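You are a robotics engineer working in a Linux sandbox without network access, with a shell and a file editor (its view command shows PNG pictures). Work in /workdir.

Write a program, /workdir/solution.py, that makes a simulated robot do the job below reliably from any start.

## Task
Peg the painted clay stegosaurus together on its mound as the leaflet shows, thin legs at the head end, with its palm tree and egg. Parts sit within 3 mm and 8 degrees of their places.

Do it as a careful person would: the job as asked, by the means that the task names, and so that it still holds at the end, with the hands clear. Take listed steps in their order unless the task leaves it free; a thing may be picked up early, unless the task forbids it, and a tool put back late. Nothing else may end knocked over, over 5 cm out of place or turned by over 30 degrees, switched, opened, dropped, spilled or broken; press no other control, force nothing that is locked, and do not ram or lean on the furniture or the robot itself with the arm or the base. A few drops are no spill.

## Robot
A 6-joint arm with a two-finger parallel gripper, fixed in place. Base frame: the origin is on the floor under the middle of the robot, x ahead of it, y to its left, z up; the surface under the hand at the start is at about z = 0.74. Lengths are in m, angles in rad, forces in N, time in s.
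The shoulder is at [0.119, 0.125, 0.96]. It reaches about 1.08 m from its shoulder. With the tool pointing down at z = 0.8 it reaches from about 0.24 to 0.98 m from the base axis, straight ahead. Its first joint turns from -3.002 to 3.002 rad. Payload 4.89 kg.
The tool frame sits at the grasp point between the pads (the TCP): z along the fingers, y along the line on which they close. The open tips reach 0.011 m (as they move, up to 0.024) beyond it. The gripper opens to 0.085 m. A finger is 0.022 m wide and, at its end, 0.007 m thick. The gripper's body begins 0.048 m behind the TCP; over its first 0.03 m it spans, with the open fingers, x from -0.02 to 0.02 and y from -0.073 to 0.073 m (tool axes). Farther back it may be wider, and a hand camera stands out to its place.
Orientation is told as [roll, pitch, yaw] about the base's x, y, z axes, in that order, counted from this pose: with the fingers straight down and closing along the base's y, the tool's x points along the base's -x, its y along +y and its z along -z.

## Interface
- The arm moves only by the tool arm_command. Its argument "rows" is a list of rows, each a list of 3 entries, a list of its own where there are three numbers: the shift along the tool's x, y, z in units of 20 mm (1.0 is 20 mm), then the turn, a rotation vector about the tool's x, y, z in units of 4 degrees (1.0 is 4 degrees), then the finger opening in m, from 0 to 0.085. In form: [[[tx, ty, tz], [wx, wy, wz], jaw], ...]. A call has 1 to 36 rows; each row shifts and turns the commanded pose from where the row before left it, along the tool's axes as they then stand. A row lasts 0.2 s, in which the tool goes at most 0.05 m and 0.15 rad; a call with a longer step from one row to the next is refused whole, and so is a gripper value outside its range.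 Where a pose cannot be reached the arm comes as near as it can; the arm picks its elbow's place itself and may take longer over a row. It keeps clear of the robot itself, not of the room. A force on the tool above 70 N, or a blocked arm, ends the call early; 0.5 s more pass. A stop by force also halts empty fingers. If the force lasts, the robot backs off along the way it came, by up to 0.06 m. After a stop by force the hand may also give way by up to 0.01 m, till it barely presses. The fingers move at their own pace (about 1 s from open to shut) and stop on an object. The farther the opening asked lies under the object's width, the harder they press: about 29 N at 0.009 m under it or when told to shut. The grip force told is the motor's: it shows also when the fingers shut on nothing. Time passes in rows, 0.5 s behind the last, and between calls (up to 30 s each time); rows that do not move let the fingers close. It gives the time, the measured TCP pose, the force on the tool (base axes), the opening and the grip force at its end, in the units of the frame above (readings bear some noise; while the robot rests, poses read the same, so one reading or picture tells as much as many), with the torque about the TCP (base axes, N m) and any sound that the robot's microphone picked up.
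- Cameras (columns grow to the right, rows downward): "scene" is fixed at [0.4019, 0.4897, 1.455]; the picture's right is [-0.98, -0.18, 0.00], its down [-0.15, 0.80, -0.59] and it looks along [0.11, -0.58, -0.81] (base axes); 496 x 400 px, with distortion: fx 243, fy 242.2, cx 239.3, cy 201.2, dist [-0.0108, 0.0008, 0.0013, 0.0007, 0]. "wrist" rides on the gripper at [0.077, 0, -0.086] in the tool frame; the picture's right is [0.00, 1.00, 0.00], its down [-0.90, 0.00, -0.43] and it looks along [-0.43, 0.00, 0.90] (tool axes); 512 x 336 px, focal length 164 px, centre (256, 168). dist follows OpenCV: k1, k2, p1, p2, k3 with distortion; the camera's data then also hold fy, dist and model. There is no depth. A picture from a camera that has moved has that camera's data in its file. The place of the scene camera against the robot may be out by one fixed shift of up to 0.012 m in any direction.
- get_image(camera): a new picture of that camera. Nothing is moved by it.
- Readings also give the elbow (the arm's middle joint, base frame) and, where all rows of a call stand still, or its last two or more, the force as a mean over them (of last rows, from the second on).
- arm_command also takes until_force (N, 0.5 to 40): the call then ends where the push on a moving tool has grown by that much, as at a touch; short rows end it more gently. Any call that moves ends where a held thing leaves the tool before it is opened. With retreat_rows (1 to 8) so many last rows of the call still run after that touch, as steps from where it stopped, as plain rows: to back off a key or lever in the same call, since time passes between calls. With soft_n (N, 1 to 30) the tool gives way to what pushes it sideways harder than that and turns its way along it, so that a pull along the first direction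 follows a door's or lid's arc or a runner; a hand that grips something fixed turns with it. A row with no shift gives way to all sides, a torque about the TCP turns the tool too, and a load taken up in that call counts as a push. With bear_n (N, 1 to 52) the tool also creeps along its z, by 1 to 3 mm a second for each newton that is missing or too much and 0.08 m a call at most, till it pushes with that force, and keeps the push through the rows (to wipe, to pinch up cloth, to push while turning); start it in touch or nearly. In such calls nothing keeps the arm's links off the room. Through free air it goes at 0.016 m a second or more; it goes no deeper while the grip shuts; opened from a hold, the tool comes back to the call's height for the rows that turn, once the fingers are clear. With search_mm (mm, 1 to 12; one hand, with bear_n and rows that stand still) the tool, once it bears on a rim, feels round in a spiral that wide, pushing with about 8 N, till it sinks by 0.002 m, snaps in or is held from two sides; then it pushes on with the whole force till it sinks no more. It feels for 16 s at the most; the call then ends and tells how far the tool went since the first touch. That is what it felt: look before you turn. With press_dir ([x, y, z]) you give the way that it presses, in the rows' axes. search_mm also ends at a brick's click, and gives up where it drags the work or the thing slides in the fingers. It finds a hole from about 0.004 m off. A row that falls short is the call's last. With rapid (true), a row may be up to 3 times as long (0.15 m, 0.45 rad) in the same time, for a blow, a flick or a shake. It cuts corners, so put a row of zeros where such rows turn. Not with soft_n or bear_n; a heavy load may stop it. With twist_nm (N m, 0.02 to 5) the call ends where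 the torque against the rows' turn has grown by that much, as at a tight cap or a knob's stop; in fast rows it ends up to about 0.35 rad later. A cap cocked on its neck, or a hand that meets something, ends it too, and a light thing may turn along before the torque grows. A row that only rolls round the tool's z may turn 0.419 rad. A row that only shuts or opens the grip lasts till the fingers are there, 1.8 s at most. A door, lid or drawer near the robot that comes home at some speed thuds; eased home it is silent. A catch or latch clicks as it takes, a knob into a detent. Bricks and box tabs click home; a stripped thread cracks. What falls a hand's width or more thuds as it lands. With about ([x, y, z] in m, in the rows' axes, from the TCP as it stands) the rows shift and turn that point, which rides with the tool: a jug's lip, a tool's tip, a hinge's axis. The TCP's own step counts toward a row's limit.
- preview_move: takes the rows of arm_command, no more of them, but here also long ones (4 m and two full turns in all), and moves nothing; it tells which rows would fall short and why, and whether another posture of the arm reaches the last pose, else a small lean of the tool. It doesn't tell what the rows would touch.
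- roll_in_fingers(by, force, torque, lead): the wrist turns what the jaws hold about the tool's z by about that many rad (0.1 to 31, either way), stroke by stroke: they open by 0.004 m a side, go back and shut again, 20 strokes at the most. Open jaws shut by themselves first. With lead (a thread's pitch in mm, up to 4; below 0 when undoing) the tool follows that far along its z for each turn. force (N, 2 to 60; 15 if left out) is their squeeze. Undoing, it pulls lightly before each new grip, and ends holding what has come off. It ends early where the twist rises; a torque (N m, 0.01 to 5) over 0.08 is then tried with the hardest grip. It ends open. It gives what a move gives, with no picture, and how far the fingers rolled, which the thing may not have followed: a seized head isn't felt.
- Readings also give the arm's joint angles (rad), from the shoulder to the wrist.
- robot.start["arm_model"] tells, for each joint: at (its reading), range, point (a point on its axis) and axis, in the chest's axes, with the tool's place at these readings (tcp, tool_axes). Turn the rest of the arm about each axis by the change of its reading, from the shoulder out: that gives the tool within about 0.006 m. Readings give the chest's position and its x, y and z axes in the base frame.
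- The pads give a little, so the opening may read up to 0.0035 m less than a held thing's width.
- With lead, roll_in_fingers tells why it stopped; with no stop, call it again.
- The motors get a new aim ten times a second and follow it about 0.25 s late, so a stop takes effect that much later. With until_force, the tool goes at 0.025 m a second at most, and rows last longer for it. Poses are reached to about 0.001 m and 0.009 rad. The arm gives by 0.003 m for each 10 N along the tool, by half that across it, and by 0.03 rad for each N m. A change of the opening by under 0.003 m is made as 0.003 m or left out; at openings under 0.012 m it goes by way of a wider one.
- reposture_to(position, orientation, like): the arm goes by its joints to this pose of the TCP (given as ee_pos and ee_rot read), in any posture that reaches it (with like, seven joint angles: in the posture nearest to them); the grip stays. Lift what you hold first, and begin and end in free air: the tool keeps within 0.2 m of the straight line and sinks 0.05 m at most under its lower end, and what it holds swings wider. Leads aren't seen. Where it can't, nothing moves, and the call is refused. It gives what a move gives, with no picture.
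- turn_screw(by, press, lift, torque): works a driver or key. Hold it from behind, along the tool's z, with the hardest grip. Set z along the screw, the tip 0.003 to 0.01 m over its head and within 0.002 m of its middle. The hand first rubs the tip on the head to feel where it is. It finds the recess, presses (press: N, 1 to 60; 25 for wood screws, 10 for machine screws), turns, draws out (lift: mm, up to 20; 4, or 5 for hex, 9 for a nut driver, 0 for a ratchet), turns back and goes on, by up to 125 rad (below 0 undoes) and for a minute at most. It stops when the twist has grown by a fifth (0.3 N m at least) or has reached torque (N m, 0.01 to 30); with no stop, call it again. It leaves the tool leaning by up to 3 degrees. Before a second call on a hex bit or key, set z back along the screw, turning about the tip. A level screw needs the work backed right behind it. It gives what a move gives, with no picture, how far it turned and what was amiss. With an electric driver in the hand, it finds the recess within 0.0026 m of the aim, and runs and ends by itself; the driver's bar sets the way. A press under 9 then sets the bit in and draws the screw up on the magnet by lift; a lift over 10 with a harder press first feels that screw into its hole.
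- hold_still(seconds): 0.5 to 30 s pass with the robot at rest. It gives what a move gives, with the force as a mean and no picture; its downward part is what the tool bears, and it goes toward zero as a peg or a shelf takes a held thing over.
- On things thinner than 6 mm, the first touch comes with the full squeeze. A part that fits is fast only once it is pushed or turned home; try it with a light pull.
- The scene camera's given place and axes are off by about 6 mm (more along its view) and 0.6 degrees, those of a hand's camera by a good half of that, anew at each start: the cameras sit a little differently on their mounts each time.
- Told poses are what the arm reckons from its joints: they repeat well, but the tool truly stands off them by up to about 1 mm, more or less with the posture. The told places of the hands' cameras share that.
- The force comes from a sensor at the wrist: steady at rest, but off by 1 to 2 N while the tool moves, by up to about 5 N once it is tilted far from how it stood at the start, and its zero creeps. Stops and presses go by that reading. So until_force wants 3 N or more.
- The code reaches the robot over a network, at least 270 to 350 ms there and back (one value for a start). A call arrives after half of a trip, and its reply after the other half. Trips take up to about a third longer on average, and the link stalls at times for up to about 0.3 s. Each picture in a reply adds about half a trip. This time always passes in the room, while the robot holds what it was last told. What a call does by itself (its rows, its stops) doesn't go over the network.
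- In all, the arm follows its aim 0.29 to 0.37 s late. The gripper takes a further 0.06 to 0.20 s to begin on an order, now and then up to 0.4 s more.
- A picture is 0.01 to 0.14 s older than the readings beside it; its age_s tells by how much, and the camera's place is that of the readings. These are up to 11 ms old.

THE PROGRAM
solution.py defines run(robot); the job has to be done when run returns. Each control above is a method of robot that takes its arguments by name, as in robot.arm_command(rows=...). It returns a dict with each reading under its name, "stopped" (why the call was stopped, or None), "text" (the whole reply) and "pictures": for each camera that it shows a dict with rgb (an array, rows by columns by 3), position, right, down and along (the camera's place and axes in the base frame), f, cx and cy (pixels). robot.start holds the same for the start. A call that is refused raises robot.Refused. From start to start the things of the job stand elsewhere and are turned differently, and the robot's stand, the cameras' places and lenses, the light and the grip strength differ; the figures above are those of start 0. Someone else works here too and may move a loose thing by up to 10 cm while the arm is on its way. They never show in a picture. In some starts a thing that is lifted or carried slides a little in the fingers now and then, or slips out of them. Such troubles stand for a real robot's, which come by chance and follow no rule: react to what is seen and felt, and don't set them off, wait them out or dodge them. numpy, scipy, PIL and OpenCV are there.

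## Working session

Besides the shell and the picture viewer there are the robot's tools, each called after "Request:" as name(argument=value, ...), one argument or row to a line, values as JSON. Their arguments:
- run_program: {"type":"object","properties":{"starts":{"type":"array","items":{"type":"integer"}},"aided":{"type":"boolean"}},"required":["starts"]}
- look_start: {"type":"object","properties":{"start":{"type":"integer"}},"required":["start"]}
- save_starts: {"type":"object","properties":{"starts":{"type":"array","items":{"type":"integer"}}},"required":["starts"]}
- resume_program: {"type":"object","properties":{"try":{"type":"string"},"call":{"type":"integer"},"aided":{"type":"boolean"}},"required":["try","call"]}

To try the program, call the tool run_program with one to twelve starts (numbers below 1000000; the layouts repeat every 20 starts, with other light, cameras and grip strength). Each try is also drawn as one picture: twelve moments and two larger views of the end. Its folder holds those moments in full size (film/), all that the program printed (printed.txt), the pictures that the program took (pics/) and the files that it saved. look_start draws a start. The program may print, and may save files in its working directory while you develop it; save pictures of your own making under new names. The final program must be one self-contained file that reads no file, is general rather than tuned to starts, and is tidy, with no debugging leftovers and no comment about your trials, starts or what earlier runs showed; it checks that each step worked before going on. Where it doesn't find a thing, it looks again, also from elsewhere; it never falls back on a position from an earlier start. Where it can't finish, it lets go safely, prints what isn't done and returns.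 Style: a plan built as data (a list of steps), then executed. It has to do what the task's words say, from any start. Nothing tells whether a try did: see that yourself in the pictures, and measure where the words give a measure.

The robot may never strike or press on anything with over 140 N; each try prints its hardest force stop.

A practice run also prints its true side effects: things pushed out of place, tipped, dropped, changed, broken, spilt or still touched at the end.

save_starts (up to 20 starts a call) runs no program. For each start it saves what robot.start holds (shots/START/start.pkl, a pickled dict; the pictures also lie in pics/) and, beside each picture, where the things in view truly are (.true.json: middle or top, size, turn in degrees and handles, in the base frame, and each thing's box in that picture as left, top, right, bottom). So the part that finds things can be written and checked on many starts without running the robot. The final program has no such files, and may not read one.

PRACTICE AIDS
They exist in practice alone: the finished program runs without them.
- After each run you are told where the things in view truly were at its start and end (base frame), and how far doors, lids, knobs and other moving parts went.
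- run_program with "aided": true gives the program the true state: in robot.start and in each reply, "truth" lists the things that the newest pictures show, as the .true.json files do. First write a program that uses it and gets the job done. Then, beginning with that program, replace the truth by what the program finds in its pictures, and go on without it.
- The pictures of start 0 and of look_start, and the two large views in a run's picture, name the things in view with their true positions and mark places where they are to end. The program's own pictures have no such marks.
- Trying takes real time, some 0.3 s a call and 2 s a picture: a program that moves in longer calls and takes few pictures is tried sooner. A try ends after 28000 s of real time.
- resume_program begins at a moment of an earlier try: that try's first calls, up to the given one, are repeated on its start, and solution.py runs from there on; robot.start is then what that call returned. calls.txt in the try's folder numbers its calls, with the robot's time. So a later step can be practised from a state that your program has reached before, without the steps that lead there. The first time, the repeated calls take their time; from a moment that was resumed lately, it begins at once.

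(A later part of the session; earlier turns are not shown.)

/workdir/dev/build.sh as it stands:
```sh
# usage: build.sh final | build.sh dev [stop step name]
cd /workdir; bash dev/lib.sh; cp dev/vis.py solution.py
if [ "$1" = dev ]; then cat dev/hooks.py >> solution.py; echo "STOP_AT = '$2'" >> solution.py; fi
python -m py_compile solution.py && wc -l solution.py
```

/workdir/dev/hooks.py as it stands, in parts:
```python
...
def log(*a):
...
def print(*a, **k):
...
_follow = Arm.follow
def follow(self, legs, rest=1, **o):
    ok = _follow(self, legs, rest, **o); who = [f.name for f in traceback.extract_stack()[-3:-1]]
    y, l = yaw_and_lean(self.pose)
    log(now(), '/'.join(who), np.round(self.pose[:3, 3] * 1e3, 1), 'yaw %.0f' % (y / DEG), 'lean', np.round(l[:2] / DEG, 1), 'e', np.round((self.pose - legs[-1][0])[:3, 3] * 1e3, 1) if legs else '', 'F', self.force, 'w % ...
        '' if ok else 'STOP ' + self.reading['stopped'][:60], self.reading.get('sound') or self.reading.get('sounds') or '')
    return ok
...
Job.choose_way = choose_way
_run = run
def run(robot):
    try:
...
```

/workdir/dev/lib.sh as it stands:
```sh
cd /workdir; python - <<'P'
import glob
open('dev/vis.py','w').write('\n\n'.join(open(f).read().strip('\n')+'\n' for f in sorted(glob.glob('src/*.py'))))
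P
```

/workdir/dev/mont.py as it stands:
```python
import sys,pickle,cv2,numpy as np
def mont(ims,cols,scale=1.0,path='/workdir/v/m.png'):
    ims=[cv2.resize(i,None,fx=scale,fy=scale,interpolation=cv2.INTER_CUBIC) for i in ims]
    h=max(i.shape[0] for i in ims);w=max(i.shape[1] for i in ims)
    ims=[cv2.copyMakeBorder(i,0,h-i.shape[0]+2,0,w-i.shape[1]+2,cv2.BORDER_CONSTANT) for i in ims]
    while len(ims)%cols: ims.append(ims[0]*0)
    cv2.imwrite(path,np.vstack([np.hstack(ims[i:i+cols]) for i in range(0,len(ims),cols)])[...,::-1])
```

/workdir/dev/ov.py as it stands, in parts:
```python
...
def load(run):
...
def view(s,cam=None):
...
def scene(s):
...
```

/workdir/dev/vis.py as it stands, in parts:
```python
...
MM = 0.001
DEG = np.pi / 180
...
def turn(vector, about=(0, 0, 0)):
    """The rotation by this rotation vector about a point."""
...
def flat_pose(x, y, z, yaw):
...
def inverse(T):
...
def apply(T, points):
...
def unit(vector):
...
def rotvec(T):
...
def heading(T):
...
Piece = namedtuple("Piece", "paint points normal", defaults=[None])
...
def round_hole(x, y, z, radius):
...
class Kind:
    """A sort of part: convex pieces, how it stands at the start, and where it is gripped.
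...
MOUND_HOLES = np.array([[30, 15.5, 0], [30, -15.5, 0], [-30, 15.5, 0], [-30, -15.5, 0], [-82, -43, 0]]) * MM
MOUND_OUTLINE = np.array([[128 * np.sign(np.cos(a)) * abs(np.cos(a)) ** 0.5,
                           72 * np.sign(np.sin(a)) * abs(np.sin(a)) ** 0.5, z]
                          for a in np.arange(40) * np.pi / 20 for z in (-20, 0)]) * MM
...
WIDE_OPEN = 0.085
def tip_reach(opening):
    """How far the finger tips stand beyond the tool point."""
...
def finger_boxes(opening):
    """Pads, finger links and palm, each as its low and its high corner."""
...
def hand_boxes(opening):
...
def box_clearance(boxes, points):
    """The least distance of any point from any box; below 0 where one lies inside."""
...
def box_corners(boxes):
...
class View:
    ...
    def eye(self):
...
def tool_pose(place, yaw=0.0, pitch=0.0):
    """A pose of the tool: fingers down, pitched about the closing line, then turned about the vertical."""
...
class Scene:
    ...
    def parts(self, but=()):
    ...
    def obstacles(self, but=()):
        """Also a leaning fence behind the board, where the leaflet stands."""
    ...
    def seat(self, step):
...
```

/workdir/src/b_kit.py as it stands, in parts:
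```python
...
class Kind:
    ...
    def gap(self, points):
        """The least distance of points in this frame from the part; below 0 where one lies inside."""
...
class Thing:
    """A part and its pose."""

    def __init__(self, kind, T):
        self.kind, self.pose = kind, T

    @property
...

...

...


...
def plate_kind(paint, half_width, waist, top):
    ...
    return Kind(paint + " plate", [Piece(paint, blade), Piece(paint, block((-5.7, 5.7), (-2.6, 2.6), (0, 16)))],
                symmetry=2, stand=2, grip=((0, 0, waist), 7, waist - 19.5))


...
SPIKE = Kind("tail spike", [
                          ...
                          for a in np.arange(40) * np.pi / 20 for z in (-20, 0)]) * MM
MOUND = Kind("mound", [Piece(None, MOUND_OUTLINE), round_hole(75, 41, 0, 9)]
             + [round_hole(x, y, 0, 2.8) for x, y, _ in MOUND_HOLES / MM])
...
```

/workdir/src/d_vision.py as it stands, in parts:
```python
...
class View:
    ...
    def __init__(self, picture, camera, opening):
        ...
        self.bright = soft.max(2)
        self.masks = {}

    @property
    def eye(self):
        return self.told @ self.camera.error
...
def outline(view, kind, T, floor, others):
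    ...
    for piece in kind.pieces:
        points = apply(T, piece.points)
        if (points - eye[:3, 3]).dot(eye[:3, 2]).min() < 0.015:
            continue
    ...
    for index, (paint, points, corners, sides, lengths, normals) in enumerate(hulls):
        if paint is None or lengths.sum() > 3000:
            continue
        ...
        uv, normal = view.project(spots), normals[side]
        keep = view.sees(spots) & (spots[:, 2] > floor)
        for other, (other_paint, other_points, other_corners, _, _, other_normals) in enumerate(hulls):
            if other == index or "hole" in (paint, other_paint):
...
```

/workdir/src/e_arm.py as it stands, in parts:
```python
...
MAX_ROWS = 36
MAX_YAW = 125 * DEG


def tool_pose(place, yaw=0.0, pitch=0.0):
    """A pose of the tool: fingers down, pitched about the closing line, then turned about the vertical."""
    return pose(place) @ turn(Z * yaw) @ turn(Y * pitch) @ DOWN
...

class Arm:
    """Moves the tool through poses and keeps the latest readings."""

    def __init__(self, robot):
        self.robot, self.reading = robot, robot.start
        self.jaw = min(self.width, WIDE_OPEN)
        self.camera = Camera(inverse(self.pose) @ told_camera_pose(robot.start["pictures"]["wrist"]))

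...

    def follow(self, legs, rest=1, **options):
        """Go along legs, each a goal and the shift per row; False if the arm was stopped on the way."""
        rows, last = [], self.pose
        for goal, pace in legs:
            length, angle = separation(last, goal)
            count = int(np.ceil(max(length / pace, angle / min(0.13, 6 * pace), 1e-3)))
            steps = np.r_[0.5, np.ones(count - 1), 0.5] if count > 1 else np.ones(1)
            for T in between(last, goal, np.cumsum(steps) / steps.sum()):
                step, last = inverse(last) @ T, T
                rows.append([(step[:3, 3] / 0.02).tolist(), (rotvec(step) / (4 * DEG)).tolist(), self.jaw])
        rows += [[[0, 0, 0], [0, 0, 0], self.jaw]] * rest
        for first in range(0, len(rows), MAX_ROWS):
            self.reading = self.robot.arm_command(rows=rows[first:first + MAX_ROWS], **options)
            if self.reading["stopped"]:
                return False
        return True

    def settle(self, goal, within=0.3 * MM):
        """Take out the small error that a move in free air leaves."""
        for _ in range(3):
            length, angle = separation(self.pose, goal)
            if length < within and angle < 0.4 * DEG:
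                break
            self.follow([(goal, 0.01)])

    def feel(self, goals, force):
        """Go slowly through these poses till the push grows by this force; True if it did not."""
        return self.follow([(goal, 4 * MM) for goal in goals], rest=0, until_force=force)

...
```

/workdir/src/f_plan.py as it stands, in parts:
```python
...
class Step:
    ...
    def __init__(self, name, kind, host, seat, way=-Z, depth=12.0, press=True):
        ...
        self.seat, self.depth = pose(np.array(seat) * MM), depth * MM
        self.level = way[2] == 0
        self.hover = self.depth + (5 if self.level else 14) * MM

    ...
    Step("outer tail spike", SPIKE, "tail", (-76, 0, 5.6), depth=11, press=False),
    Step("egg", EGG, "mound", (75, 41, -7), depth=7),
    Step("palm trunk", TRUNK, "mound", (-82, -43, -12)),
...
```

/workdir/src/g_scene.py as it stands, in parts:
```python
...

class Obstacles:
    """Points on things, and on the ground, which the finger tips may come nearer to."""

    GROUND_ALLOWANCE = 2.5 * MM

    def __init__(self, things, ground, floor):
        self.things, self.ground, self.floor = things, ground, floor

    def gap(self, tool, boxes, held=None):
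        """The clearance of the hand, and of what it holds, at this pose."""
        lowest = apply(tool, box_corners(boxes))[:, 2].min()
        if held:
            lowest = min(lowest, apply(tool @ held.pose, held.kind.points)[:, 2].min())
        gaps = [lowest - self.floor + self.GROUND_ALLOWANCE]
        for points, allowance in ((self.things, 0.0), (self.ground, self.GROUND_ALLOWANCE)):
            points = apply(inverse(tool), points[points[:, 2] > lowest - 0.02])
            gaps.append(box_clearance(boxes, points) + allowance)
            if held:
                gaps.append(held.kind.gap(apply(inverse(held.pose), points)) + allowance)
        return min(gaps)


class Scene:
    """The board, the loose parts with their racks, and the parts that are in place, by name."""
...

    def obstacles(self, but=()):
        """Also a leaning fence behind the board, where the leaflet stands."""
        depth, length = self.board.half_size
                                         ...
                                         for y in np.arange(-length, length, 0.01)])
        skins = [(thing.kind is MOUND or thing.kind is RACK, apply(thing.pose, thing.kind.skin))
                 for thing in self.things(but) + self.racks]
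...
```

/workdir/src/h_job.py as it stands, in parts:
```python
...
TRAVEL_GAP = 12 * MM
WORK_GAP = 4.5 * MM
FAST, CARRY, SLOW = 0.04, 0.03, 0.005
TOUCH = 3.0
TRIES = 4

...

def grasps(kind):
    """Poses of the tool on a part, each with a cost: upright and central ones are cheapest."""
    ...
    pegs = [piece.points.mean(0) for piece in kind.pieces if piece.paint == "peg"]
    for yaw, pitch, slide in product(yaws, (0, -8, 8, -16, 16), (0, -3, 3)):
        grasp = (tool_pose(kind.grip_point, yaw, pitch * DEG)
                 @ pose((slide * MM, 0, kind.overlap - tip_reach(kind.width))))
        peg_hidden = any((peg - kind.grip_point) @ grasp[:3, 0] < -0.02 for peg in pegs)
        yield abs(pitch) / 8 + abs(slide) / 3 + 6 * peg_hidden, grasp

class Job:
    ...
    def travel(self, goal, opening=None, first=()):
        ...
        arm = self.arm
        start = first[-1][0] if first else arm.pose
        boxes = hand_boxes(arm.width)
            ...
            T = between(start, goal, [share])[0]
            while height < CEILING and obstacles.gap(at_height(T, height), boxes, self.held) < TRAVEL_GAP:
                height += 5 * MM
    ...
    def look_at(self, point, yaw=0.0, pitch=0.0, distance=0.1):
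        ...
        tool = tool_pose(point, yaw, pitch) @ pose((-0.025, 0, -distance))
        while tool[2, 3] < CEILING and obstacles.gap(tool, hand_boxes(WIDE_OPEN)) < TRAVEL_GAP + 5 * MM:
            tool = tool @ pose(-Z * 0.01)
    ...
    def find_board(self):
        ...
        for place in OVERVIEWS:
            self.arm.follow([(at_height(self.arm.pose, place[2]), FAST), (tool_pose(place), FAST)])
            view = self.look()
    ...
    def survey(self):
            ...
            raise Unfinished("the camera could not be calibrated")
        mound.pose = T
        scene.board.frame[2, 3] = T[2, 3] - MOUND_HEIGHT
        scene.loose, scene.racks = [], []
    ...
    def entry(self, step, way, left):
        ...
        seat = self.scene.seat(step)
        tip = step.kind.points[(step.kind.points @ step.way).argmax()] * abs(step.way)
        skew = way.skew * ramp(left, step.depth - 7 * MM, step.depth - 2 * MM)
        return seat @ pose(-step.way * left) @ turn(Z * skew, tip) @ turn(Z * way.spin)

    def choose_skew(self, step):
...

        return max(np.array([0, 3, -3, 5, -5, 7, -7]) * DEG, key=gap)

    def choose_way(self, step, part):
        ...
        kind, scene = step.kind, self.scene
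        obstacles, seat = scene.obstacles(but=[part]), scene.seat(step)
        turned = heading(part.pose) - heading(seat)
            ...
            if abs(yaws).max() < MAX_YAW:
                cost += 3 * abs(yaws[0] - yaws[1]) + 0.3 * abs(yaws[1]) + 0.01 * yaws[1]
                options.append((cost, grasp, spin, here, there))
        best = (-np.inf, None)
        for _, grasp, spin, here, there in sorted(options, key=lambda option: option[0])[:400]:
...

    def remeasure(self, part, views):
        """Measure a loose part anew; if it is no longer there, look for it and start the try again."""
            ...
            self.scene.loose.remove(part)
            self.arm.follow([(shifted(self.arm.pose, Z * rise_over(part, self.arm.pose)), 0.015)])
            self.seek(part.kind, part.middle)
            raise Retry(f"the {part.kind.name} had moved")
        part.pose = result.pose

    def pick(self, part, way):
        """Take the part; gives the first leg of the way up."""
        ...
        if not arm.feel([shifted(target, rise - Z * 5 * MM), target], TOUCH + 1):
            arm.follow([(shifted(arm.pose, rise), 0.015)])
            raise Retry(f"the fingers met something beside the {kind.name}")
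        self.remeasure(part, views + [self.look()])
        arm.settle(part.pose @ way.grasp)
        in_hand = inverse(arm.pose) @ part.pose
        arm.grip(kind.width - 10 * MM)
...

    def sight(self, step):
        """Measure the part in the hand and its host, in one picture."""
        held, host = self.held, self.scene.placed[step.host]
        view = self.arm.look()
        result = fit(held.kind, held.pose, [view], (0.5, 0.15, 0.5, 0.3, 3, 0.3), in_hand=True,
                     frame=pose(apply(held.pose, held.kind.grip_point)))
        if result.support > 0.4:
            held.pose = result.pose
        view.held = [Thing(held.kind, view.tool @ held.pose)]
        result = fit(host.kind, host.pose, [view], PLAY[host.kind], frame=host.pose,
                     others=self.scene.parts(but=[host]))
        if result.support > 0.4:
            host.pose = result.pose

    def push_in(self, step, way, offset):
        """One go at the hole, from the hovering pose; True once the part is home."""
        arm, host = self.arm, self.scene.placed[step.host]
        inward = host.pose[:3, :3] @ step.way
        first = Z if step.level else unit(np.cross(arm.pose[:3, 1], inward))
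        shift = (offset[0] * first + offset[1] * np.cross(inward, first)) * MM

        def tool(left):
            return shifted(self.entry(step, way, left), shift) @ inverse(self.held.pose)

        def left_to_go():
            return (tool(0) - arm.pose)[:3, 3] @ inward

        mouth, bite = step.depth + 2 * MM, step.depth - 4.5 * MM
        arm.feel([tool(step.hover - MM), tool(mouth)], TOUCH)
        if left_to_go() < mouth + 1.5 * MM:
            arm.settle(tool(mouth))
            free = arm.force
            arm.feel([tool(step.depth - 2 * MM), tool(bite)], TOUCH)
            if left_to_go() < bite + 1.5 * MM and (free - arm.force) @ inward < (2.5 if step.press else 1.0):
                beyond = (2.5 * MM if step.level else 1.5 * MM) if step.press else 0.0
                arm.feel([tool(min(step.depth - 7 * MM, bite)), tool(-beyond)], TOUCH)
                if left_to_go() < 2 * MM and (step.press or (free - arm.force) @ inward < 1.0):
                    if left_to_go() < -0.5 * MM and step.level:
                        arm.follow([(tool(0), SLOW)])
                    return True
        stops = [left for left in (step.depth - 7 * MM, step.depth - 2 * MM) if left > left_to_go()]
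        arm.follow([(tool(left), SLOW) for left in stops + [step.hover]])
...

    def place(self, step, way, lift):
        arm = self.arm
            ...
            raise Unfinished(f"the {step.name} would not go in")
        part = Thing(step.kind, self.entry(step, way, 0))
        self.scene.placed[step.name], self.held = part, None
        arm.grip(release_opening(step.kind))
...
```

View /workdir/v/a.png

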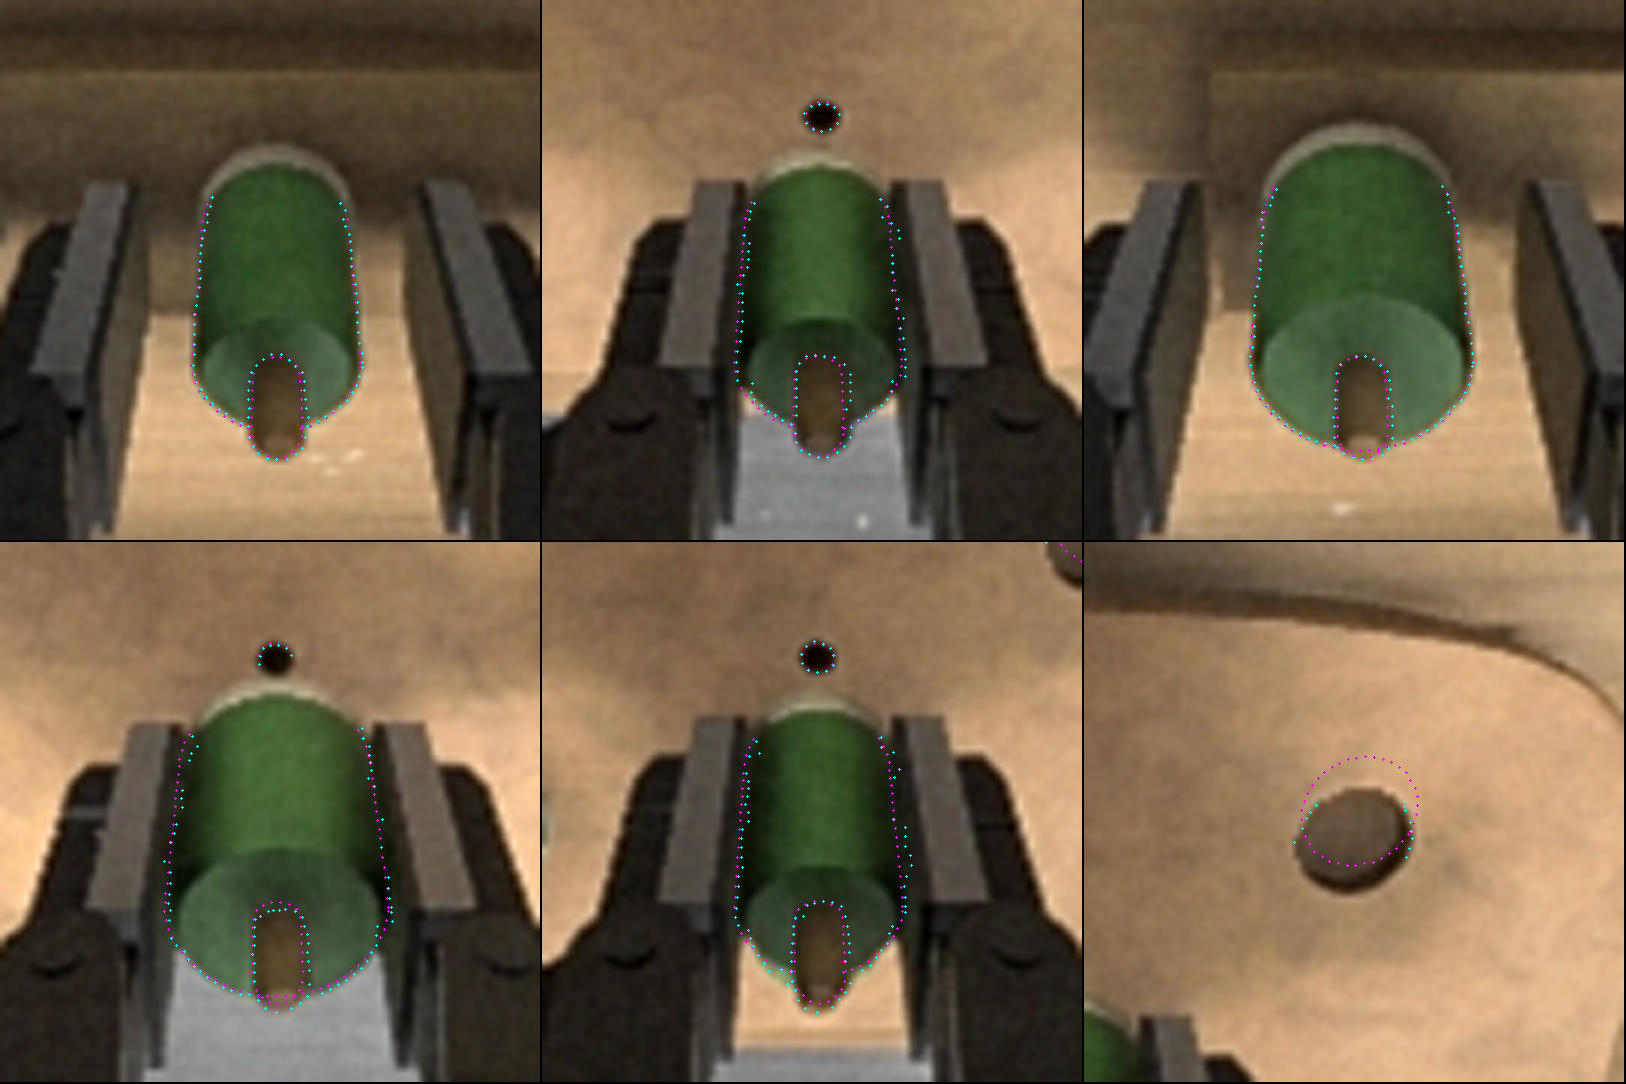

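```bash
cd /workdir && python - <<'E'
s=open('src/d_vision.py').read()
s=s.replace('''        points = apply(T, piece.points)
        if (points - eye''','''        points = apply(T, piece.points)
        if piece.paint is None or (points - eye''')
s=s.replace("        if paint is None or lengths.sum() > 3000:","        if lengths.sum() > 3000:")
s=s.replace('''        keep = view.sees(spots) & (spots[:, 2] > floor)
''','''        keep = view.sees(spots) & (spots[:, 2] > floor) & (sample(view.pads, (uv + normal)[None])[0] == 0)
''')
s=s.replace('''        self.masks = {}

''','''        self.masks = {}
        self.pads = self.cover([apply(self.tool, box_corners([box])) for box in finger_boxes(opening)[1:3]])

''')
open('src/d_vision.py','w').write(s)
E
bash dev/lib.sh; cd dev; cat > t4.py <<'E'
from ov import *
S=load('007'); m=scene(S[12]).placed['mound']; cam=S[12]['cam']
V=[view(S[i],cam) for i in (3,4,6,7,8,9,10,11,14,25)]
for r in (8.5,9,9.5):
  for vs in [V]+([[v] for v in V] if r==9 else []):
    k=Kind('d',[Piece(None,MOUND_OUTLINE),round_hole(75,36,0,r)])
    f=fit(k,m.pose,vs,(3,3,.01,.001,.001,.001),frame=m.pose)
    print(r,len(vs),(inverse(m.pose)@f.pose)[:3,3]*1e3+[75,36,0],f[1:])
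for x,y,_ in MOUND_HOLES/MM:
    k=Kind('d',[Piece(None,MOUND_OUTLINE),round_hole(x,y,0,2.8)])
    f=fit(k,m.pose,V,(3,3,.01,.001,.001,.001),frame=m.pose); print((inverse(m.pose)@f.pose)[:3,3]*1e3+[x,y,0],f[1:])
E
python t4.py
```

```text
8.5 10 [75.34 36.05  0.  ] (np.float64(0.797752808988764), 356, np.float64(0.5126081172937452))
9 10 [74.92 36.02 -0.  ] (np.float64(0.9681697612732095), 377, np.float64(0.23257468306223245))
9 1 [75.09 36.09  0.  ] (np.float64(1.0), 24, np.float64(0.1491431218720734))
9 1 [74.96 35.97  0.  ] (np.float64(1.0), 24, np.float64(0.12828542901948214))
9 1 [74.49 36.01 -0.  ] (np.float64(1.0), 31, np.float64(0.22931530865266136))
9 1 [74.33 36.04 -0.  ] (np.float64(1.0), 21, np.float64(0.21695804469859845))
9 1 [74.89 36.1   0.  ] (np.float64(0.75), 40, np.float64(0.27188731309077174))
9 1 [74.93 35.8   0.  ] (np.float64(1.0), 49, np.float64(0.17641175865783942))
9 1 [74.97 36.02  0.  ] (np.float64(1.0), 45, np.float64(0.17718958868198337))
9 1 [75.04 36.13  0.  ] (np.float64(1.0), 59, np.float64(0.21610796771029367))
9 1 [74.78 36.    0.  ] (np.float64(0.9777777777777777), 45, np.float64(0.20746490498481746))
9 1 [74.86 36.06 -0.  ] (np.float64(1.0), 39, np.float64(0.16431426536681346))
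9.5 10 [74.59 36.01 -0.  ] (np.float64(0.8967254408060453), 397, np.float64(0.5069334225675499))
[29.96 15.45  0.  ] (np.float64(1.0), 108, np.float64(0.24937198652487977))
[ 30.06 -15.54   0.  ] (np.float64(0.900990099009901), 101, np.float64(0.28161085392660645))
[-30.09  15.46   0.  ] (np.float64(1.0), 108, np.float64(0.24661512283567213))
[-30.05 -15.57   0.  ] (np.float64(0.900990099009901), 101, np.float64(0.2585757187485712))
[-82.07 -43.06   0.  ] (np.float64(1.0), 97, np.float64(0.3330489478119091))
```

```bash
cd /workdir && python - <<'E'
import re
def sub(f,a,b,n=1):
    s=open(f).read(); assert a in s,(f,a); open(f,'w').write(s.replace(a,b))
def cut(f,a,b,new):
    s=open(f).read(); i=s.index(a); j=s.index(b,i); open(f,'w').write(s[:i]+new+s[j:])
sub('src/b_kit.py','round_hole(75, 41, 0, 9)','round_hole(75, 36, 0, 9)')
sub('src/f_plan.py','(75, 41, -7)','(75, 36, -7)')
sub('src/b_kit.py','''    """A part and its pose."""

    def __init__(self, kind, T):
        self.kind, self.pose = kind, T
''','''    """A part and its pose; home is where it belongs once it is pegged in."""

    def __init__(self, kind, T):
        self.kind, self.pose, self.home = kind, T, T
''')
sub('src/e_arm.py','''MAX_YAW = 125 * DEG
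''','''MAX_YAW = 125 * DEG

# The arm reaches its poses in whole steps of about this length and angle.
GRID, NOTCH = 1.08 * MM, 0.009
''')
sub('src/e_arm.py','''class Arm:
    """Moves the tool through poses and keeps the latest readings."""
''','''def nudged(T, nudge):
    """A pose shifted by the first three numbers and turned about its origin by the last three."""
    return pose(nudge[:3]) @ turn(nudge[3:], T[:3, 3]) @ T


def whole_steps(tool, goal, point, inward):
    """The nudge of whole steps that best brings a point of the tool onto its line to the goal.

    The shift does the coarse part; a notch of lean moves the point by less and does the rest.
    """
    across = np.eye(3) - np.outer(inward, inward)
    miss, askew = apply(goal, point) - apply(tool, point), rotvec(goal @ inverse(tool))
    options = []
    for notches in product((0, -1, 1), repeat=3):
        lean = np.array(notches) * NOTCH
        rest = across @ (miss - np.cross(lean, tool[:3, :3] @ point))
        shift = np.round(rest / GRID) * GRID
        cost = (np.linalg.norm(across @ (rest - shift)) + 1.2 * np.sum((askew - lean) ** 2)
                + 0.12 * MM * (lean.any() or shift.any()) + 0.02 * MM * np.count_nonzero(lean))
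        options.append((cost, np.r_[shift, lean]))
    return min(options, key=lambda option: option[0])[1]


class Arm:
    """Moves the tool through poses; keeps the latest readings, and as aim the pose that was commanded."""
''')
sub('src/e_arm.py','''        self.jaw = min(self.width, WIDE_OPEN)
''','''        self.aim, self.jaw = self.pose, min(self.width, WIDE_OPEN)
''')
cut('src/e_arm.py','    def follow(','    def feel(','''    def follow(self, legs, rest=1, **options):
        """Go along legs, each a goal and the shift per row; False if the arm was stopped on the way."""
        rows = []
        for goal, pace in legs:
            length, angle = separation(self.aim, goal)
            count = int(np.ceil(max(length / pace, angle / min(0.13, 6 * pace)) - 1e-3))
            steps = np.r_[0.5, np.ones(count - 1), 0.5] if count > 1 else np.ones(count)
            for T in between(self.aim, goal, np.cumsum(steps) / max(count, 1)):
                step, self.aim = inverse(self.aim) @ T, T
                rows.append([(step[:3, 3] / 0.02).tolist(), (rotvec(step) / (4 * DEG)).tolist(), self.jaw])
        rows += [[[0, 0, 0], [0, 0, 0], self.jaw]] * rest
        for first in range(0, len(rows), MAX_ROWS):
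            self.reading = self.robot.arm_command(rows=rows[first:first + MAX_ROWS], **options)
            if self.reading["stopped"]:
                self.aim = self.pose
                return False
        length, angle = separation(self.aim, self.pose)
        if length > 6 * MM or angle > 3 * DEG:
            self.aim = self.pose
            return False
        return True

''')
sub('src/e_arm.py','rest=0, until_force=force','rest=1, until_force=force')
s=open('src/h_job.py').read()
s=s.replace('first[-1][0] if first else arm.pose','first[-1][0] if first else arm.aim').replace('shifted(arm.pose,','shifted(arm.aim,').replace('shifted(self.arm.pose,','shifted(self.arm.aim,').replace('at_height(self.arm.pose,','at_height(self.arm.aim,')
s=s.replace('''        arm.settle(part.pose @ way.grasp)
''','''        closing = arm.pose[:3, 1]
        aside = (part.pose @ way.grasp - arm.pose)[:3, 3] @ closing * closing
        if np.linalg.norm(aside) > 0.6 * GRID:
            arm.follow([(shifted(arm.aim, np.round(aside / GRID) * GRID), SLOW)])
''')
s=s.replace("mound.pose = T\n","mound.pose = mound.home = T\n")
s=s.replace("(0, -8, 8, -16, 16), (0, -3, 3)","(0, -8, 8, -16, 16, -24, 24), (0, -3, 3)")
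s=s.replace('''        tip = step.kind.points[(step.kind.points @ step.way).argmax()] * abs(step.way)
''','').replace("turn(Z * skew, tip)","turn(Z * skew, step.tip)")
open('src/h_job.py','w').write(s)
sub('src/f_plan.py','''        self.level = way''','''        reach = kind.points @ way
        self.tip = kind.points[reach > reach.max() - 0.1 * MM].mean(0)
        self.level = way''')
cut('src/h_job.py','    def sight(','    def place(','''    def sight(self, step):
        """Measure the part in the hand and its host, in one picture."""
        held, host = self.held, self.scene.placed[step.host]
        view = self.arm.look()
        result = fit(held.kind, held.home, [view], (0.5, 0.1, 0.3, 0.2, 3, 0.2), in_hand=True,
                     frame=pose(apply(held.home, held.kind.grip_point)))
        moved = np.linalg.norm(apply(result.pose, step.tip) - apply(held.home, step.tip))
        held.pose = result.pose if result.support > 0.4 and (moved > 1.2 * MM or held.kind is SPIKE) else held.home
        view.held = [Thing(held.kind, view.tool @ held.pose)]
        result = fit(host.kind, host.home, [view], PLAY[host.kind], frame=host.home,
                     others=self.scene.parts(but=[host]))
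        if result.support > 0.4:
            host.pose = result.pose

    def push_in(self, step, way, offset):
        """One go at the hole, from the hovering pose; True once the part is home."""
        arm, host = self.arm, self.scene.placed[step.host]
        inward = host.pose[:3, :3] @ step.way
        first = Z if step.level else unit(np.cross(arm.pose[:3, 1], inward))
        shift = (offset[0] * first + offset[1] * np.cross(inward, first)) * MM
        tip, nudge = apply(self.held.pose, step.tip), np.zeros(6)

        def tool(left):
            return shifted(self.entry(step, way, left), shift) @ inverse(self.held.pose)

        def advance(lefts, force):
            arm.feel([nudged(tool(left), nudge) for left in lefts], force)
            return left_to_go() < lefts[-1] + 1.7 * MM

        def left_to_go():
            return (apply(tool(0), tip) - apply(arm.pose, tip)) @ inward

        def unhindered():
            return step.press or (free - arm.force) @ inward < 1.0

        going = True
        for left in step.depth + np.array((4.4, 3.3, 2.2) if step.level else (6.5, 4.3, 2.2)) * MM:
            going = going and advance([left], TOUCH)
            correction = whole_steps(arm.pose, tool(left), tip, inward)
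            if not correction.any():
                break
            nudge += correction
        free, straight = arm.force, step.depth - 7 * MM
        going = going and advance([step.depth + MM, step.depth - 2 * MM, step.depth - 5 * MM], LEAD_IN)
        if going and unhindered():
            beyond = (2.5 * MM if step.level else 1.5 * MM) if step.press else 0.0
            advance([straight, -beyond], TOUCH)
            if left_to_go() < 2 * MM and unhindered():
                if step.level and left_to_go() < -GRID:
                    arm.follow([(nudged(tool(0), nudge), SLOW)])
                return True
        lefts = [left for left in (straight, step.depth - 2 * MM) if left > left_to_go()] + [step.hover]
        arm.follow([(nudged(tool(left), nudge), SLOW) for left in lefts])
        return False

''')
sub('src/h_job.py','TOUCH = 3.0\n','TOUCH, LEAD_IN = 3.0, 5.0\n')
sub('src/h_job.py','''        part = Thing(step.kind, self.entry(step, way, 0))
''','''        part = Thing(step.kind, self.scene.placed[step.host].home @ step.seat @ turn(Z * way.spin))
''')
sub('src/h_job.py','''        part.pose = result.pose
        return True
''','''        return True
''')
sub('dev/hooks.py',"'e', np.round((self.pose - legs[-1][0])[:3, 3] * 1e3, 1) if legs else ''","'e', np.round((self.pose - (legs[-1][0] if legs else self.aim))[:3, 3] * 1e3, 1)")
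sub('dev/hooks.py',"self.reading['stopped'][:60]","str(self.reading['stopped'])[:40 if ST.setdefault('n', []).append(1) or len(ST['n']) > 1 else 400]")
sub('dev/hooks.py',"_run = run\n",'''_ws = whole_steps
def whole_steps(tool, goal, point, inward):
    n = _ws(tool, goal, point, inward); log('   tip miss', np.round((apply(goal, point) - apply(tool, point)) * 1e3, 2), 'steps', np.round(n[:3] / GRID), np.round(n[3:] / NOTCH)); return n
Job.whole_steps = None
_run = run
''')
E
bash dev/build.sh dev; cd dev; cat > t5.py <<'E'
from ov import *
import time
S=load('007'); sc=scene(S[12]); j=Job.__new__(Job); j.scene=sc; j.held=None
sc.racks=[Thing(RACK,flat_pose(*p.pose[:2,3],sc.floor,0)) for p in sc.loose if p.kind.stand]
for st in PLAN:
    part=min((p for p in sc.loose if p.kind is st.kind),key=lambda p:np.linalg.norm(p.middle-sc.seat(st)[:3,3]))
    t=time.time(); w=j.choose_way(st,part); ob=sc.obstacles(but=[part]); there=sc.seat(st)@turn(Z*w.spin)@w.grasp; here=part.pose@w.grasp
    print(st.name,'here',[np.round(x/DEG) for x in yaw_and_lean(here)],'there',[np.round(x/DEG) for x in yaw_and_lean(there)],w.grasp[:3,3]*1e3,'skew',w.skew/DEG,'gaps %.1f %.1f'%(ob.gap(here,hand_boxes(pick_opening(st.kind)))*1e3,ob.gap(there,hand_boxes(release_opening(st.kind)))*1e3),'%.1fs'%(time.time()-t))
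    sc.loose.remove(part); sc.placed[st.name]=Thing(st.kind,j.entry(st,w,0))
E
python t5.py
```

```text
1446 solution.py
front right leg here [np.float64(0.0), array([-0.,  0.,  0.])] there [np.float64(0.0), array([ 0.,  0., -0.])] [ 0.    0.   41.88] skew 0.0 gaps 6.1 8.9 0.4s
hind right leg here [np.float64(0.0), array([-0., -0., -0.])] there [np.float64(0.0), array([0., 0., 0.])] [ 0.   0.  41.6] skew 0.0 gaps 9.8 9.1 0.4s
front left leg here [np.float64(-0.0), array([-0.,  0.,  0.])] there [np.float64(-0.0), array([ 0.,  0., -0.])] [ 0.    0.   41.88] skew 0.0 gaps 6.0 8.9 0.4s
hind left leg here [np.float64(-0.0), array([ 0., -0.,  0.])] there [np.float64(-0.0), array([0., 0., 0.])] [ 0.   0.  41.6] skew 0.0 gaps 9.8 9.1 0.4s
body here [np.float64(-90.0), array([-0.,  0.,  0.])] there [np.float64(-90.0), array([ 0.,  0., -0.])] [ 0.   0.  31.5] skew 0.0 gaps 18.3 20.3 0.0s
head here [np.float64(90.0), array([0., 0., 0.])] there [np.float64(90.0), array([ 0.,  0., -0.])] [27.   0.  26.6] skew 0.0 gaps 6.8 13.3 0.1s
tail here [np.float64(-90.0), array([ 0., -0., -0.])] there [np.float64(-90.0), array([ 0.,  0., -0.])] [-30.    0.   26.1] skew 7.0 gaps 6.3 15.4 0.1s
front yellow plate here [np.float64(-90.0), array([  0., -16.,   0.])] there [np.float64(-90.0), array([ -0., -16.,  -0.])] [ 5.27 -0.   42.69] skew 0.0 gaps 7.1 4.9 0.0s
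front orange plate here [np.float64(-90.0), array([ 0., -0.,  0.])] there [np.float64(-90.0), array([ 0.,  0., -0.])] [ 0.    0.   43.43] skew 0.0 gaps 10.1 6.7 0.0s
red plate here [np.float64(-90.0), array([0., 0., 0.])] there [np.float64(-90.0), array([ 0.,  0., -0.])] [ 0.    0.   43.43] skew 0.0 gaps 4.8 6.9 0.0s
hind orange plate here [np.float64(-90.0), array([ 0., -0., -0.])] there [np.float64(-90.0), array([ 0.,  0., -0.])] [ 0.    0.   43.43] skew 0.0 gaps 10.1 5.9 0.0s
hind yellow plate here [np.float64(-91.0), array([ 0., 16., -0.])] there [np.float64(-90.0), array([ 0., 16., -0.])] [-5.27  0.   42.69] skew 0.0 gaps 7.3 4.9 0.1s
inner tail spike here [np.float64(60.0), array([0., 0., 0.])] there [np.float64(60.0), array([0., 0., 0.])] [ 0.  0. 41.] skew 0.0 gaps 7.1 4.7 0.4s
outer tail spike here [np.float64(-75.0), array([ 0., -0.,  0.])] there [np.float64(-75.0), array([0., 0., 0.])] [ 0.  0. 41.] skew 0.0 gaps 7.0 4.8 0.5s
egg here [np.float64(-0.0), array([  0., -24.,   0.])] there [np.float64(-0.0), array([ -0., -24.,  -0.])] [-5.35  0.   33.88] skew 0.0 gaps 4.1 4.2 3.6s
palm trunk here [np.float64(0.0), array([-0.,  0.,  0.])] there [np.float64(0.0), array([0., 0., 0.])] [  0.     0.   105.99] skew 0.0 gaps 5.9 13.5 0.4s
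palm crown here [np.float64(-0.0), array([-0., -0., -0.])] there [np.float64(0.0), array([0., 0., 0.])] [ 0.    0.   25.11] skew 0.0 gaps 11.0 22.5 0.3s
```

```bash
cd /workdir && cat > dev/ed.py <<'E'
def sub(f,a,b):
    f='/workdir/'+f; s=open(f).read(); assert a in s,(f,a); open(f,'w').write(s.replace(a,b))
def cut(f,a,b,new):
    f='/workdir/'+f; s=open(f).read(); i=s.index(a); j=s.index(b,i) if b else len(s); open(f,'w').write(s[:i]+new+s[j:])
E
cd dev; python - <<'E'
from ed import *
cut('src/g_scene.py','class Obstacles','class Scene','''class Obstacles:
    """Points on things, and on the ground, which is what the work stands on."""

    def __init__(self, things, ground, floor):
        self.things, self.ground, self.floor = things, ground, floor

    def gaps(self, tool, boxes, held=None):
        """How far the hand, with what it holds, is from things and from the ground at this pose."""
        lowest = apply(tool, box_corners(boxes))[:, 2].min()
        if held:
            lowest = min(lowest, apply(tool @ held.pose, held.kind.points)[:, 2].min())
        gaps = []
        for points in (self.things, self.ground):
            points = apply(inverse(tool), points[points[:, 2] > lowest - 0.02])
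            gaps.append(min(box_clearance(boxes, points),
                            held.kind.gap(apply(inverse(held.pose), points)) if held else np.inf))
        return np.array([gaps[0], min(gaps[1], lowest - self.floor)])


''')
sub('src/g_scene.py','''    def obstacles(self, but=()):
        """Also a leaning fence behind the board, where the leaflet stands."""''','''    def obstacles(self, but=(), host=None):
        """A host counts as ground. A leaning fence behind the board stands for the leaflet."""''')
sub('src/g_scene.py','(thing.kind is MOUND or thing.kind is RACK,','(thing.kind in (MOUND, RACK) or thing is host,')
sub('src/h_job.py','obstacles.gap(at_height(T, height), boxes, self.held) <','obstacles.gaps(at_height(T, height), boxes, self.held).min() <')
sub('src/h_job.py','obstacles.gap(tool, hand_boxes(WIDE_OPEN)) <','obstacles.gaps(tool, hand_boxes(WIDE_OPEN)).min() <')
sub('src/h_job.py','WORK_GAP = 4.5 * MM\n','')
cut('src/h_job.py','        best = (-np.inf, None)','    def remeasure','''        best = (np.inf, None)
        for cost, grasp, spin, here, there in sorted(options, key=lambda option: option[0]):
            if cost > best[0]:
                break
            total = cost + crowding(obstacles.gaps(there, hand_boxes(release_opening(kind))))
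            if total < best[0]:
                total += crowding(obstacles.gaps(here, hand_boxes(pick_opening(kind))))
            if total < best[0]:
                best = (total, Way(grasp, spin, 0.0))
        if best[1] is None:
            raise Unfinished(f"there is no room for the hand at the {step.name}")
        return best[1]._replace(skew=self.choose_skew(step))

''')
sub('src/h_job.py','scene.obstacles(but=[part]), scene.seat(step)','scene.obstacles(but=[part], host=scene.placed[step.host]), scene.seat(step)')
sub('src/h_job.py','def grasps(kind):','''def crowding(gaps):
    """What it costs to have the hand this near to things and to the ground."""
    if gaps.min() < 0.5 * MM:
        return np.inf
    return np.maximum(np.array([7, 2.5]) - gaps / MM, 0) @ (0.7, 1.5)


def grasps(kind):''')
cut('src/h_job.py','    for yaw, pitch, slide in product','        peg_hidden','''    for yaw, pitch, slide, higher in product(yaws, (0, -8, 8, -16, 16, -24, 24), (0, -3, 3), (0, 1.5)):
        grasp = (tool_pose(kind.grip_point + Z * higher * MM, yaw, pitch * DEG)
                 @ pose((slide * MM, 0, kind.overlap - tip_reach(kind.width))))
''')
sub('src/h_job.py','abs(slide) / 3 + 6','abs(slide) / 3 + higher / 2 + 6')
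sub('src/b_kit.py','grip=((0, 0, waist), 7, waist - 19.5))','grip=((0, 0, 28), 7, 6))')
sub('dev/t5.py',"'gaps %.1f %.1f'%(ob.gap(here,hand_boxes(pick_opening(st.kind)))*1e3,ob.gap(there,hand_boxes(release_opening(st.kind)))*1e3)","ob.gaps(here,hand_boxes(pick_opening(st.kind)))*1e3,ob.gaps(there,hand_boxes(release_opening(st.kind)))*1e3")
sub('dev/t5.py',"sc.obstacles(but=[part])","sc.obstacles(but=[part],host=sc.placed[st.host])")
sub('dev/t5.py',"[np.round(x/DEG) for x in yaw_and_lean(here)]","np.hstack(yaw_and_lean(here)).__truediv__(DEG).round()")
sub('dev/t5.py',"[np.round(x/DEG) for x in yaw_and_lean(there)]","np.hstack(yaw_and_lean(there)).__truediv__(DEG).round()")
sub('dev/t5.py',"    sc.loose.remove(part);","""    if st.level:
        pts=sc.obstacles(but=[sc.placed[st.host]]).things
        for sk in (0,3,5,7,-5): print(sk,np.array([st.kind.gap(apply(inverse(j.entry(st,Way(None,0,sk*DEG),l)),pts)) for l in np.linspace(0,st.hover,10)])*1e3)
    sc.loose.remove(part);""")
E
bash lib.sh; python t5.py
```

```text
front right leg here [-45.  -0.  -0.   0.] there [-45.   0.   0.  -0.] [ 0.    0.   41.88] skew 0.0 [11.92  6.87] [87.5  6.4] 0.9s
hind right leg here [ 0. -0. -0. -0.] there [0. 0. 0. 0.] [ 0.   0.  41.6] skew 0.0 [30.08  7.29] [12.62  6.62] 0.8s
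front left leg here [-0. -0.  0.  0.] there [-0.  0.  0. -0.] [ 0.    0.   41.88] skew 0.0 [5.96 6.81] [14.55  6.4 ] 0.9s
hind left leg here [-0.  0. -0.  0.] there [-0.  0.  0.  0.] [ 0.   0.  41.6] skew 0.0 [20.    7.33] [12.62  6.62] 0.8s
body here [-90.  -0.   0.   0.] there [-90.   0.   0.  -0.] [ 0.   0.  31.5] skew 0.0 [36.95 15.83] [20.27 20.  ] 0.0s
head here [90.  0.  0.  0.] there [90.  0.  0. -0.] [27.   0.  26.6] skew 0.0 [35.04  4.27] [49.05 13.33] 0.1s
0 [20.91 22.93 24.95 26.98 29.   30.   30.   30.   30.   30.  ]
3 [20.91 22.93 24.95 26.98 29.   30.   30.   30.   30.   30.  ]
5 [20.91 22.93 24.95 26.98 29.   30.   30.   30.   30.   30.  ]
7 [20.91 22.93 24.95 26.98 29.   30.   30.   30.   30.   30.  ]
-5 [20.91 22.93 24.95 26.98 29.   30.   30.   30.   30.   30.  ]
tail here [-90.   0.  -0.  -0.] there [-90.   0.   0.  -0.] [-30.    0.   26.1] skew 7.0 [20.   3.8] [49.05 15.42] 0.1s
0 [14.36 11.95  9.52  7.33  5.09  2.78  0.55 -1.16 -2.51 -4.6 ]
3 [14.36 11.95  9.52  7.33  5.09  3.86  3.92  2.48  1.12 -0.11]
5 [14.36 11.95  9.52  7.33  5.09  4.87  6.17  5.59  4.28  2.97]
7 [14.36 11.95  9.52  7.33  5.09  5.86  9.    8.74  7.36  5.98]
-5 [14.36 11.95  9.52  7.33  5.09  2.13 -0.3  -2.75 -5.24 -7.67]
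front yellow plate here [-90.   0.   0.   0.] there [-90.   0.   0.  -0.] [ 0.    0.   45.93] skew 0.0 [24.73  9.98] [20.    4.57] 0.0s
front orange plate here [-90.   0.  -0.   0.] there [-90.   0.   0.  -0.] [ 0.    0.   45.93] skew 0.0 [32.28 10.13] [7.63 9.45] 0.1s
red plate here [-90.   0.   0.   0.] there [-90.   0.   0.  -0.] [ 0.    0.   45.93] skew 0.0 [ 4.9  10.18] [ 6.86 10.6 ] 0.1s
hind orange plate here [-90.   0.  -0.  -0.] there [-90.   0.   0.  -0.] [ 0.    0.   45.93] skew 0.0 [29.74 10.15] [5.94 9.45] 0.1s
hind yellow plate here [-91.   0.   0.  -0.] there [-90.   0.   0.  -0.] [ 0.    0.   45.93] skew 0.0 [34.74 10.12] [5.61 4.57] 0.1s
inner tail spike here [ 0. -0.  0.  0.] there [0. 0. 0. 0.] [ 0.  0. 41.] skew 0.0 [20.   4.6] [13.29  3.79] 0.8s
outer tail spike here [60. -0. -0. -0.] there [60.  0.  0.  0.] [ 0.  0. 41.] skew 0.0 [42.37  4.53] [7.19 3.51] 0.9s
egg here [-15.   0. -16.  -0.] there [-15.   0. -16.   0.] [-5.29  1.42 35.11] skew 0.0 [33.3   3.18] [4.98 2.58] 6.0s
palm trunk here [-15.  -0.   0.  -0.] there [-15.   0.   0.   0.] [  0.     0.   105.99] skew 0.0 [ 6.98 20.  ] [17.73 20.  ] 0.8s
palm crown here [-0. -0. -0. -0.] there [0. 0. 0. 0.] [ 0.    0.   25.11] skew 0.0 [32.05  8.47] [28.91 25.74] 0.5s
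```

```bash
cd /workdir/dev && python - <<'E'
from ed import *
sub('src/h_job.py','np.array([7, 2.5])','np.array([5.5, 2.5])')
sub('src/h_job.py','[0, 3, -3, 5, -5, 7, -7]','[0, 3, -3, 6, -6, 8, -8]')
sub('src/h_job.py','''+ 0.3 * abs(yaws[1]) + 0.01 * yaws[1]
''','''+ 0.3 * abs(yaws[1]) + 0.01 * yaws[1]
                cost += 0.8 * abs(np.sin(2 * (yaws[1] - heading(seat))))
''')
E
bash build.sh dev; python t5.py | grep here | cut -c1-150
```

```text
1450 solution.py
front right leg here [ 0. -0.  0.  0.] there [ 0.  0.  0. -0.] [ 0.    0.   41.88] skew 0.0 [6.07 6.87] [20.   6.4] 0.8s
hind right leg here [ 0. -0. -0. -0.] there [0. 0. 0. 0.] [ 0.   0.  41.6] skew 0.0 [30.08  7.29] [12.62  6.62] 0.9s
front left leg here [-0. -0.  0.  0.] there [-0.  0.  0. -0.] [ 0.    0.   41.88] skew 0.0 [5.96 6.81] [14.55  6.4 ] 0.8s
hind left leg here [-0.  0. -0.  0.] there [-0.  0.  0.  0.] [ 0.   0.  41.6] skew 0.0 [20.    7.33] [12.62  6.62] 0.8s
body here [-90.  -0.   0.   0.] there [-90.   0.   0.  -0.] [ 0.   0.  31.5] skew 0.0 [36.95 15.83] [20.27 20.  ] 0.0s
head here [90.  0.  0.  0.] there [90.  0.  0. -0.] [27.   0.  26.6] skew 0.0 [35.04  4.27] [49.05 13.33] 0.1s
tail here [-90.   0.  -0.  -0.] there [-90.   0.   0.  -0.] [-30.    0.   26.1] skew 6.0 [20.   3.8] [49.05 15.42] 0.1s
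front yellow plate here [-90.   0.   0.   0.] there [-90.   0.   0.  -0.] [ 0.    0.   45.93] skew 0.0 [24.73  9.98] [20.    4.57] 0.1s
front orange plate here [-90.   0.  -0.   0.] there [-90.   0.   0.  -0.] [ 0.    0.   45.93] skew 0.0 [32.28 10.13] [7.63 9.45] 0.1s
red plate here [-90.   0.   0.   0.] there [-90.   0.   0.  -0.] [ 0.    0.   45.93] skew 0.0 [ 4.9  10.18] [ 6.86 10.6 ] 0.1s
hind orange plate here [-90.   0.  -0.  -0.] there [-90.   0.   0.  -0.] [ 0.    0.   45.93] skew 0.0 [29.74 10.15] [5.94 9.45] 0.0s
hind yellow plate here [-91.   0.   0.  -0.] there [-90.   0.   0.  -0.] [ 0.    0.   45.93] skew 0.0 [34.74 10.12] [5.61 4.57] 0.1s
inner tail spike here [ 0. -0.  0.  0.] there [0. 0. 0. 0.] [ 0.  0. 41.] skew 0.0 [20.   4.6] [13.29  3.79] 0.8s
outer tail spike here [-90.   0.   0.  -0.] there [-90.   0.   0.  -0.] [ 0.  0. 41.] skew 0.0 [41.79  4.53] [12.11  7.14] 0.8s
egg here [-15.   0. -16.  -0.] there [-15.   0. -16.   0.] [-5.29  1.42 35.11] skew 0.0 [33.3   3.18] [4.98 2.58] 3.8s
palm trunk here [ 0. -0.  0.  0.] there [0. 0. 0. 0.] [  0.     0.   105.99] skew 0.0 [ 5.92 20.  ] [13.51 20.  ] 0.8s
palm crown here [-0. -0. -0. -0.] there [0. 0. 0. 0.] [ 0.    0.   25.11] skew 0.0 [32.05  8.47] [28.91 25.74] 0.5s
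```

Request:
run_program(
  starts=[0],
  aided=true,
)

```text
start 0: the program ran to its end; ended at 494 s after 250 calls; force stops 0; side effects: st plate3 is still touched; picture: runs/009_start0/film.png
truly, at the start (base frame, m): thin green leg middle [0.578, 0.225, 0.782], turned -90.0 degrees; thin green leg middle [0.578, 0.125, 0.782], turned -90.0 degrees; thick green leg middle [0.578, 0.075, 0.782], turned -90.0 degrees; thick green leg middle [0.578, 0.175, 0.782], turned -90.0 degrees; green dinosaur body middle [0.773, 0.365, 0.78], turned -90.0 degrees; green dinosaur head middle [0.588, 0.378, 0.765], turned -90.0 degrees; green dinosaur tail middle [0.678, 0.363, 0.764], turned -90.0 degrees; yellow back plate middle [0.583, -0.065, 0.771], turned -90.0 degrees; orange back plate middle [0.583, -0.185, 0.774], turned -90.0 degrees; red back plate middle [0.643, -0.065, 0.778], turned -90.0 degrees; orange back plate middle [0.583, -0.125, 0.774], turned -90.0 degrees; yellow back plate middle [0.643, -0.125, 0.771], turned -90.0 degrees; cream tail spike middle [0.643, -0.185, 0.774], turned -90.0 degrees; brown palm trunk middle [0.728, -0.065, 0.814], turned -90.0 degrees; green palm crown middle [0.793, -0.13, 0.765], turned -90.0 degrees; blue clay egg middle [0.728, -0.185, 0.772], turned -90.0 degrees
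truly, at the end (base frame, m): thin green leg middle [0.723, 0.15, 0.788], turned -90.0 degrees; thick green leg middle [0.722, 0.09, 0.788], turned -89.0 degrees; green dinosaur body middle [0.739, 0.121, 0.834], turned -90.0 degrees; green dinosaur head middle [0.74, 0.217, 0.821], turned -92.0 degrees; green dinosaur tail middle [0.736, 0.011, 0.82], turned -92.0 degrees; yellow back plate middle [0.739, 0.172, 0.86], turned -90.0 degrees; red back plate middle [0.737, 0.118, 0.973], turned -91.0 degrees; orange back plate middle [0.739, 0.147, 0.869], turned -90.0 degrees; yellow back plate middle [0.643, -0.125, 0.771], turned -90.0 degrees; cream tail spike middle [0.578, -0.005, 0.774], turned -90.0 degrees; brown palm trunk middle [0.728, -0.065, 0.814], turned -90.0 degrees; green palm crown middle [0.793, -0.13, 0.765], turned -90.0 degrees; blue clay egg middle [0.728, -0.185, 0.772], turned -90.0 degrees; brown clay mound middle [0.738, 0.12, 0.762], turned -90.0 degrees; figure parts board middle [0.688, 0.12, 0.753], turned -90.0 degrees; dinosaur leaflet middle [0.991, 0.217, 0.873], turned -81.0 degrees
head: the head had moved; trying again
Stopped: the red plate would not go in.
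Not done: red plate, hind orange plate, hind yellow plate, inner tail spike, outer tail spike, egg, palm trunk, palm crown
```

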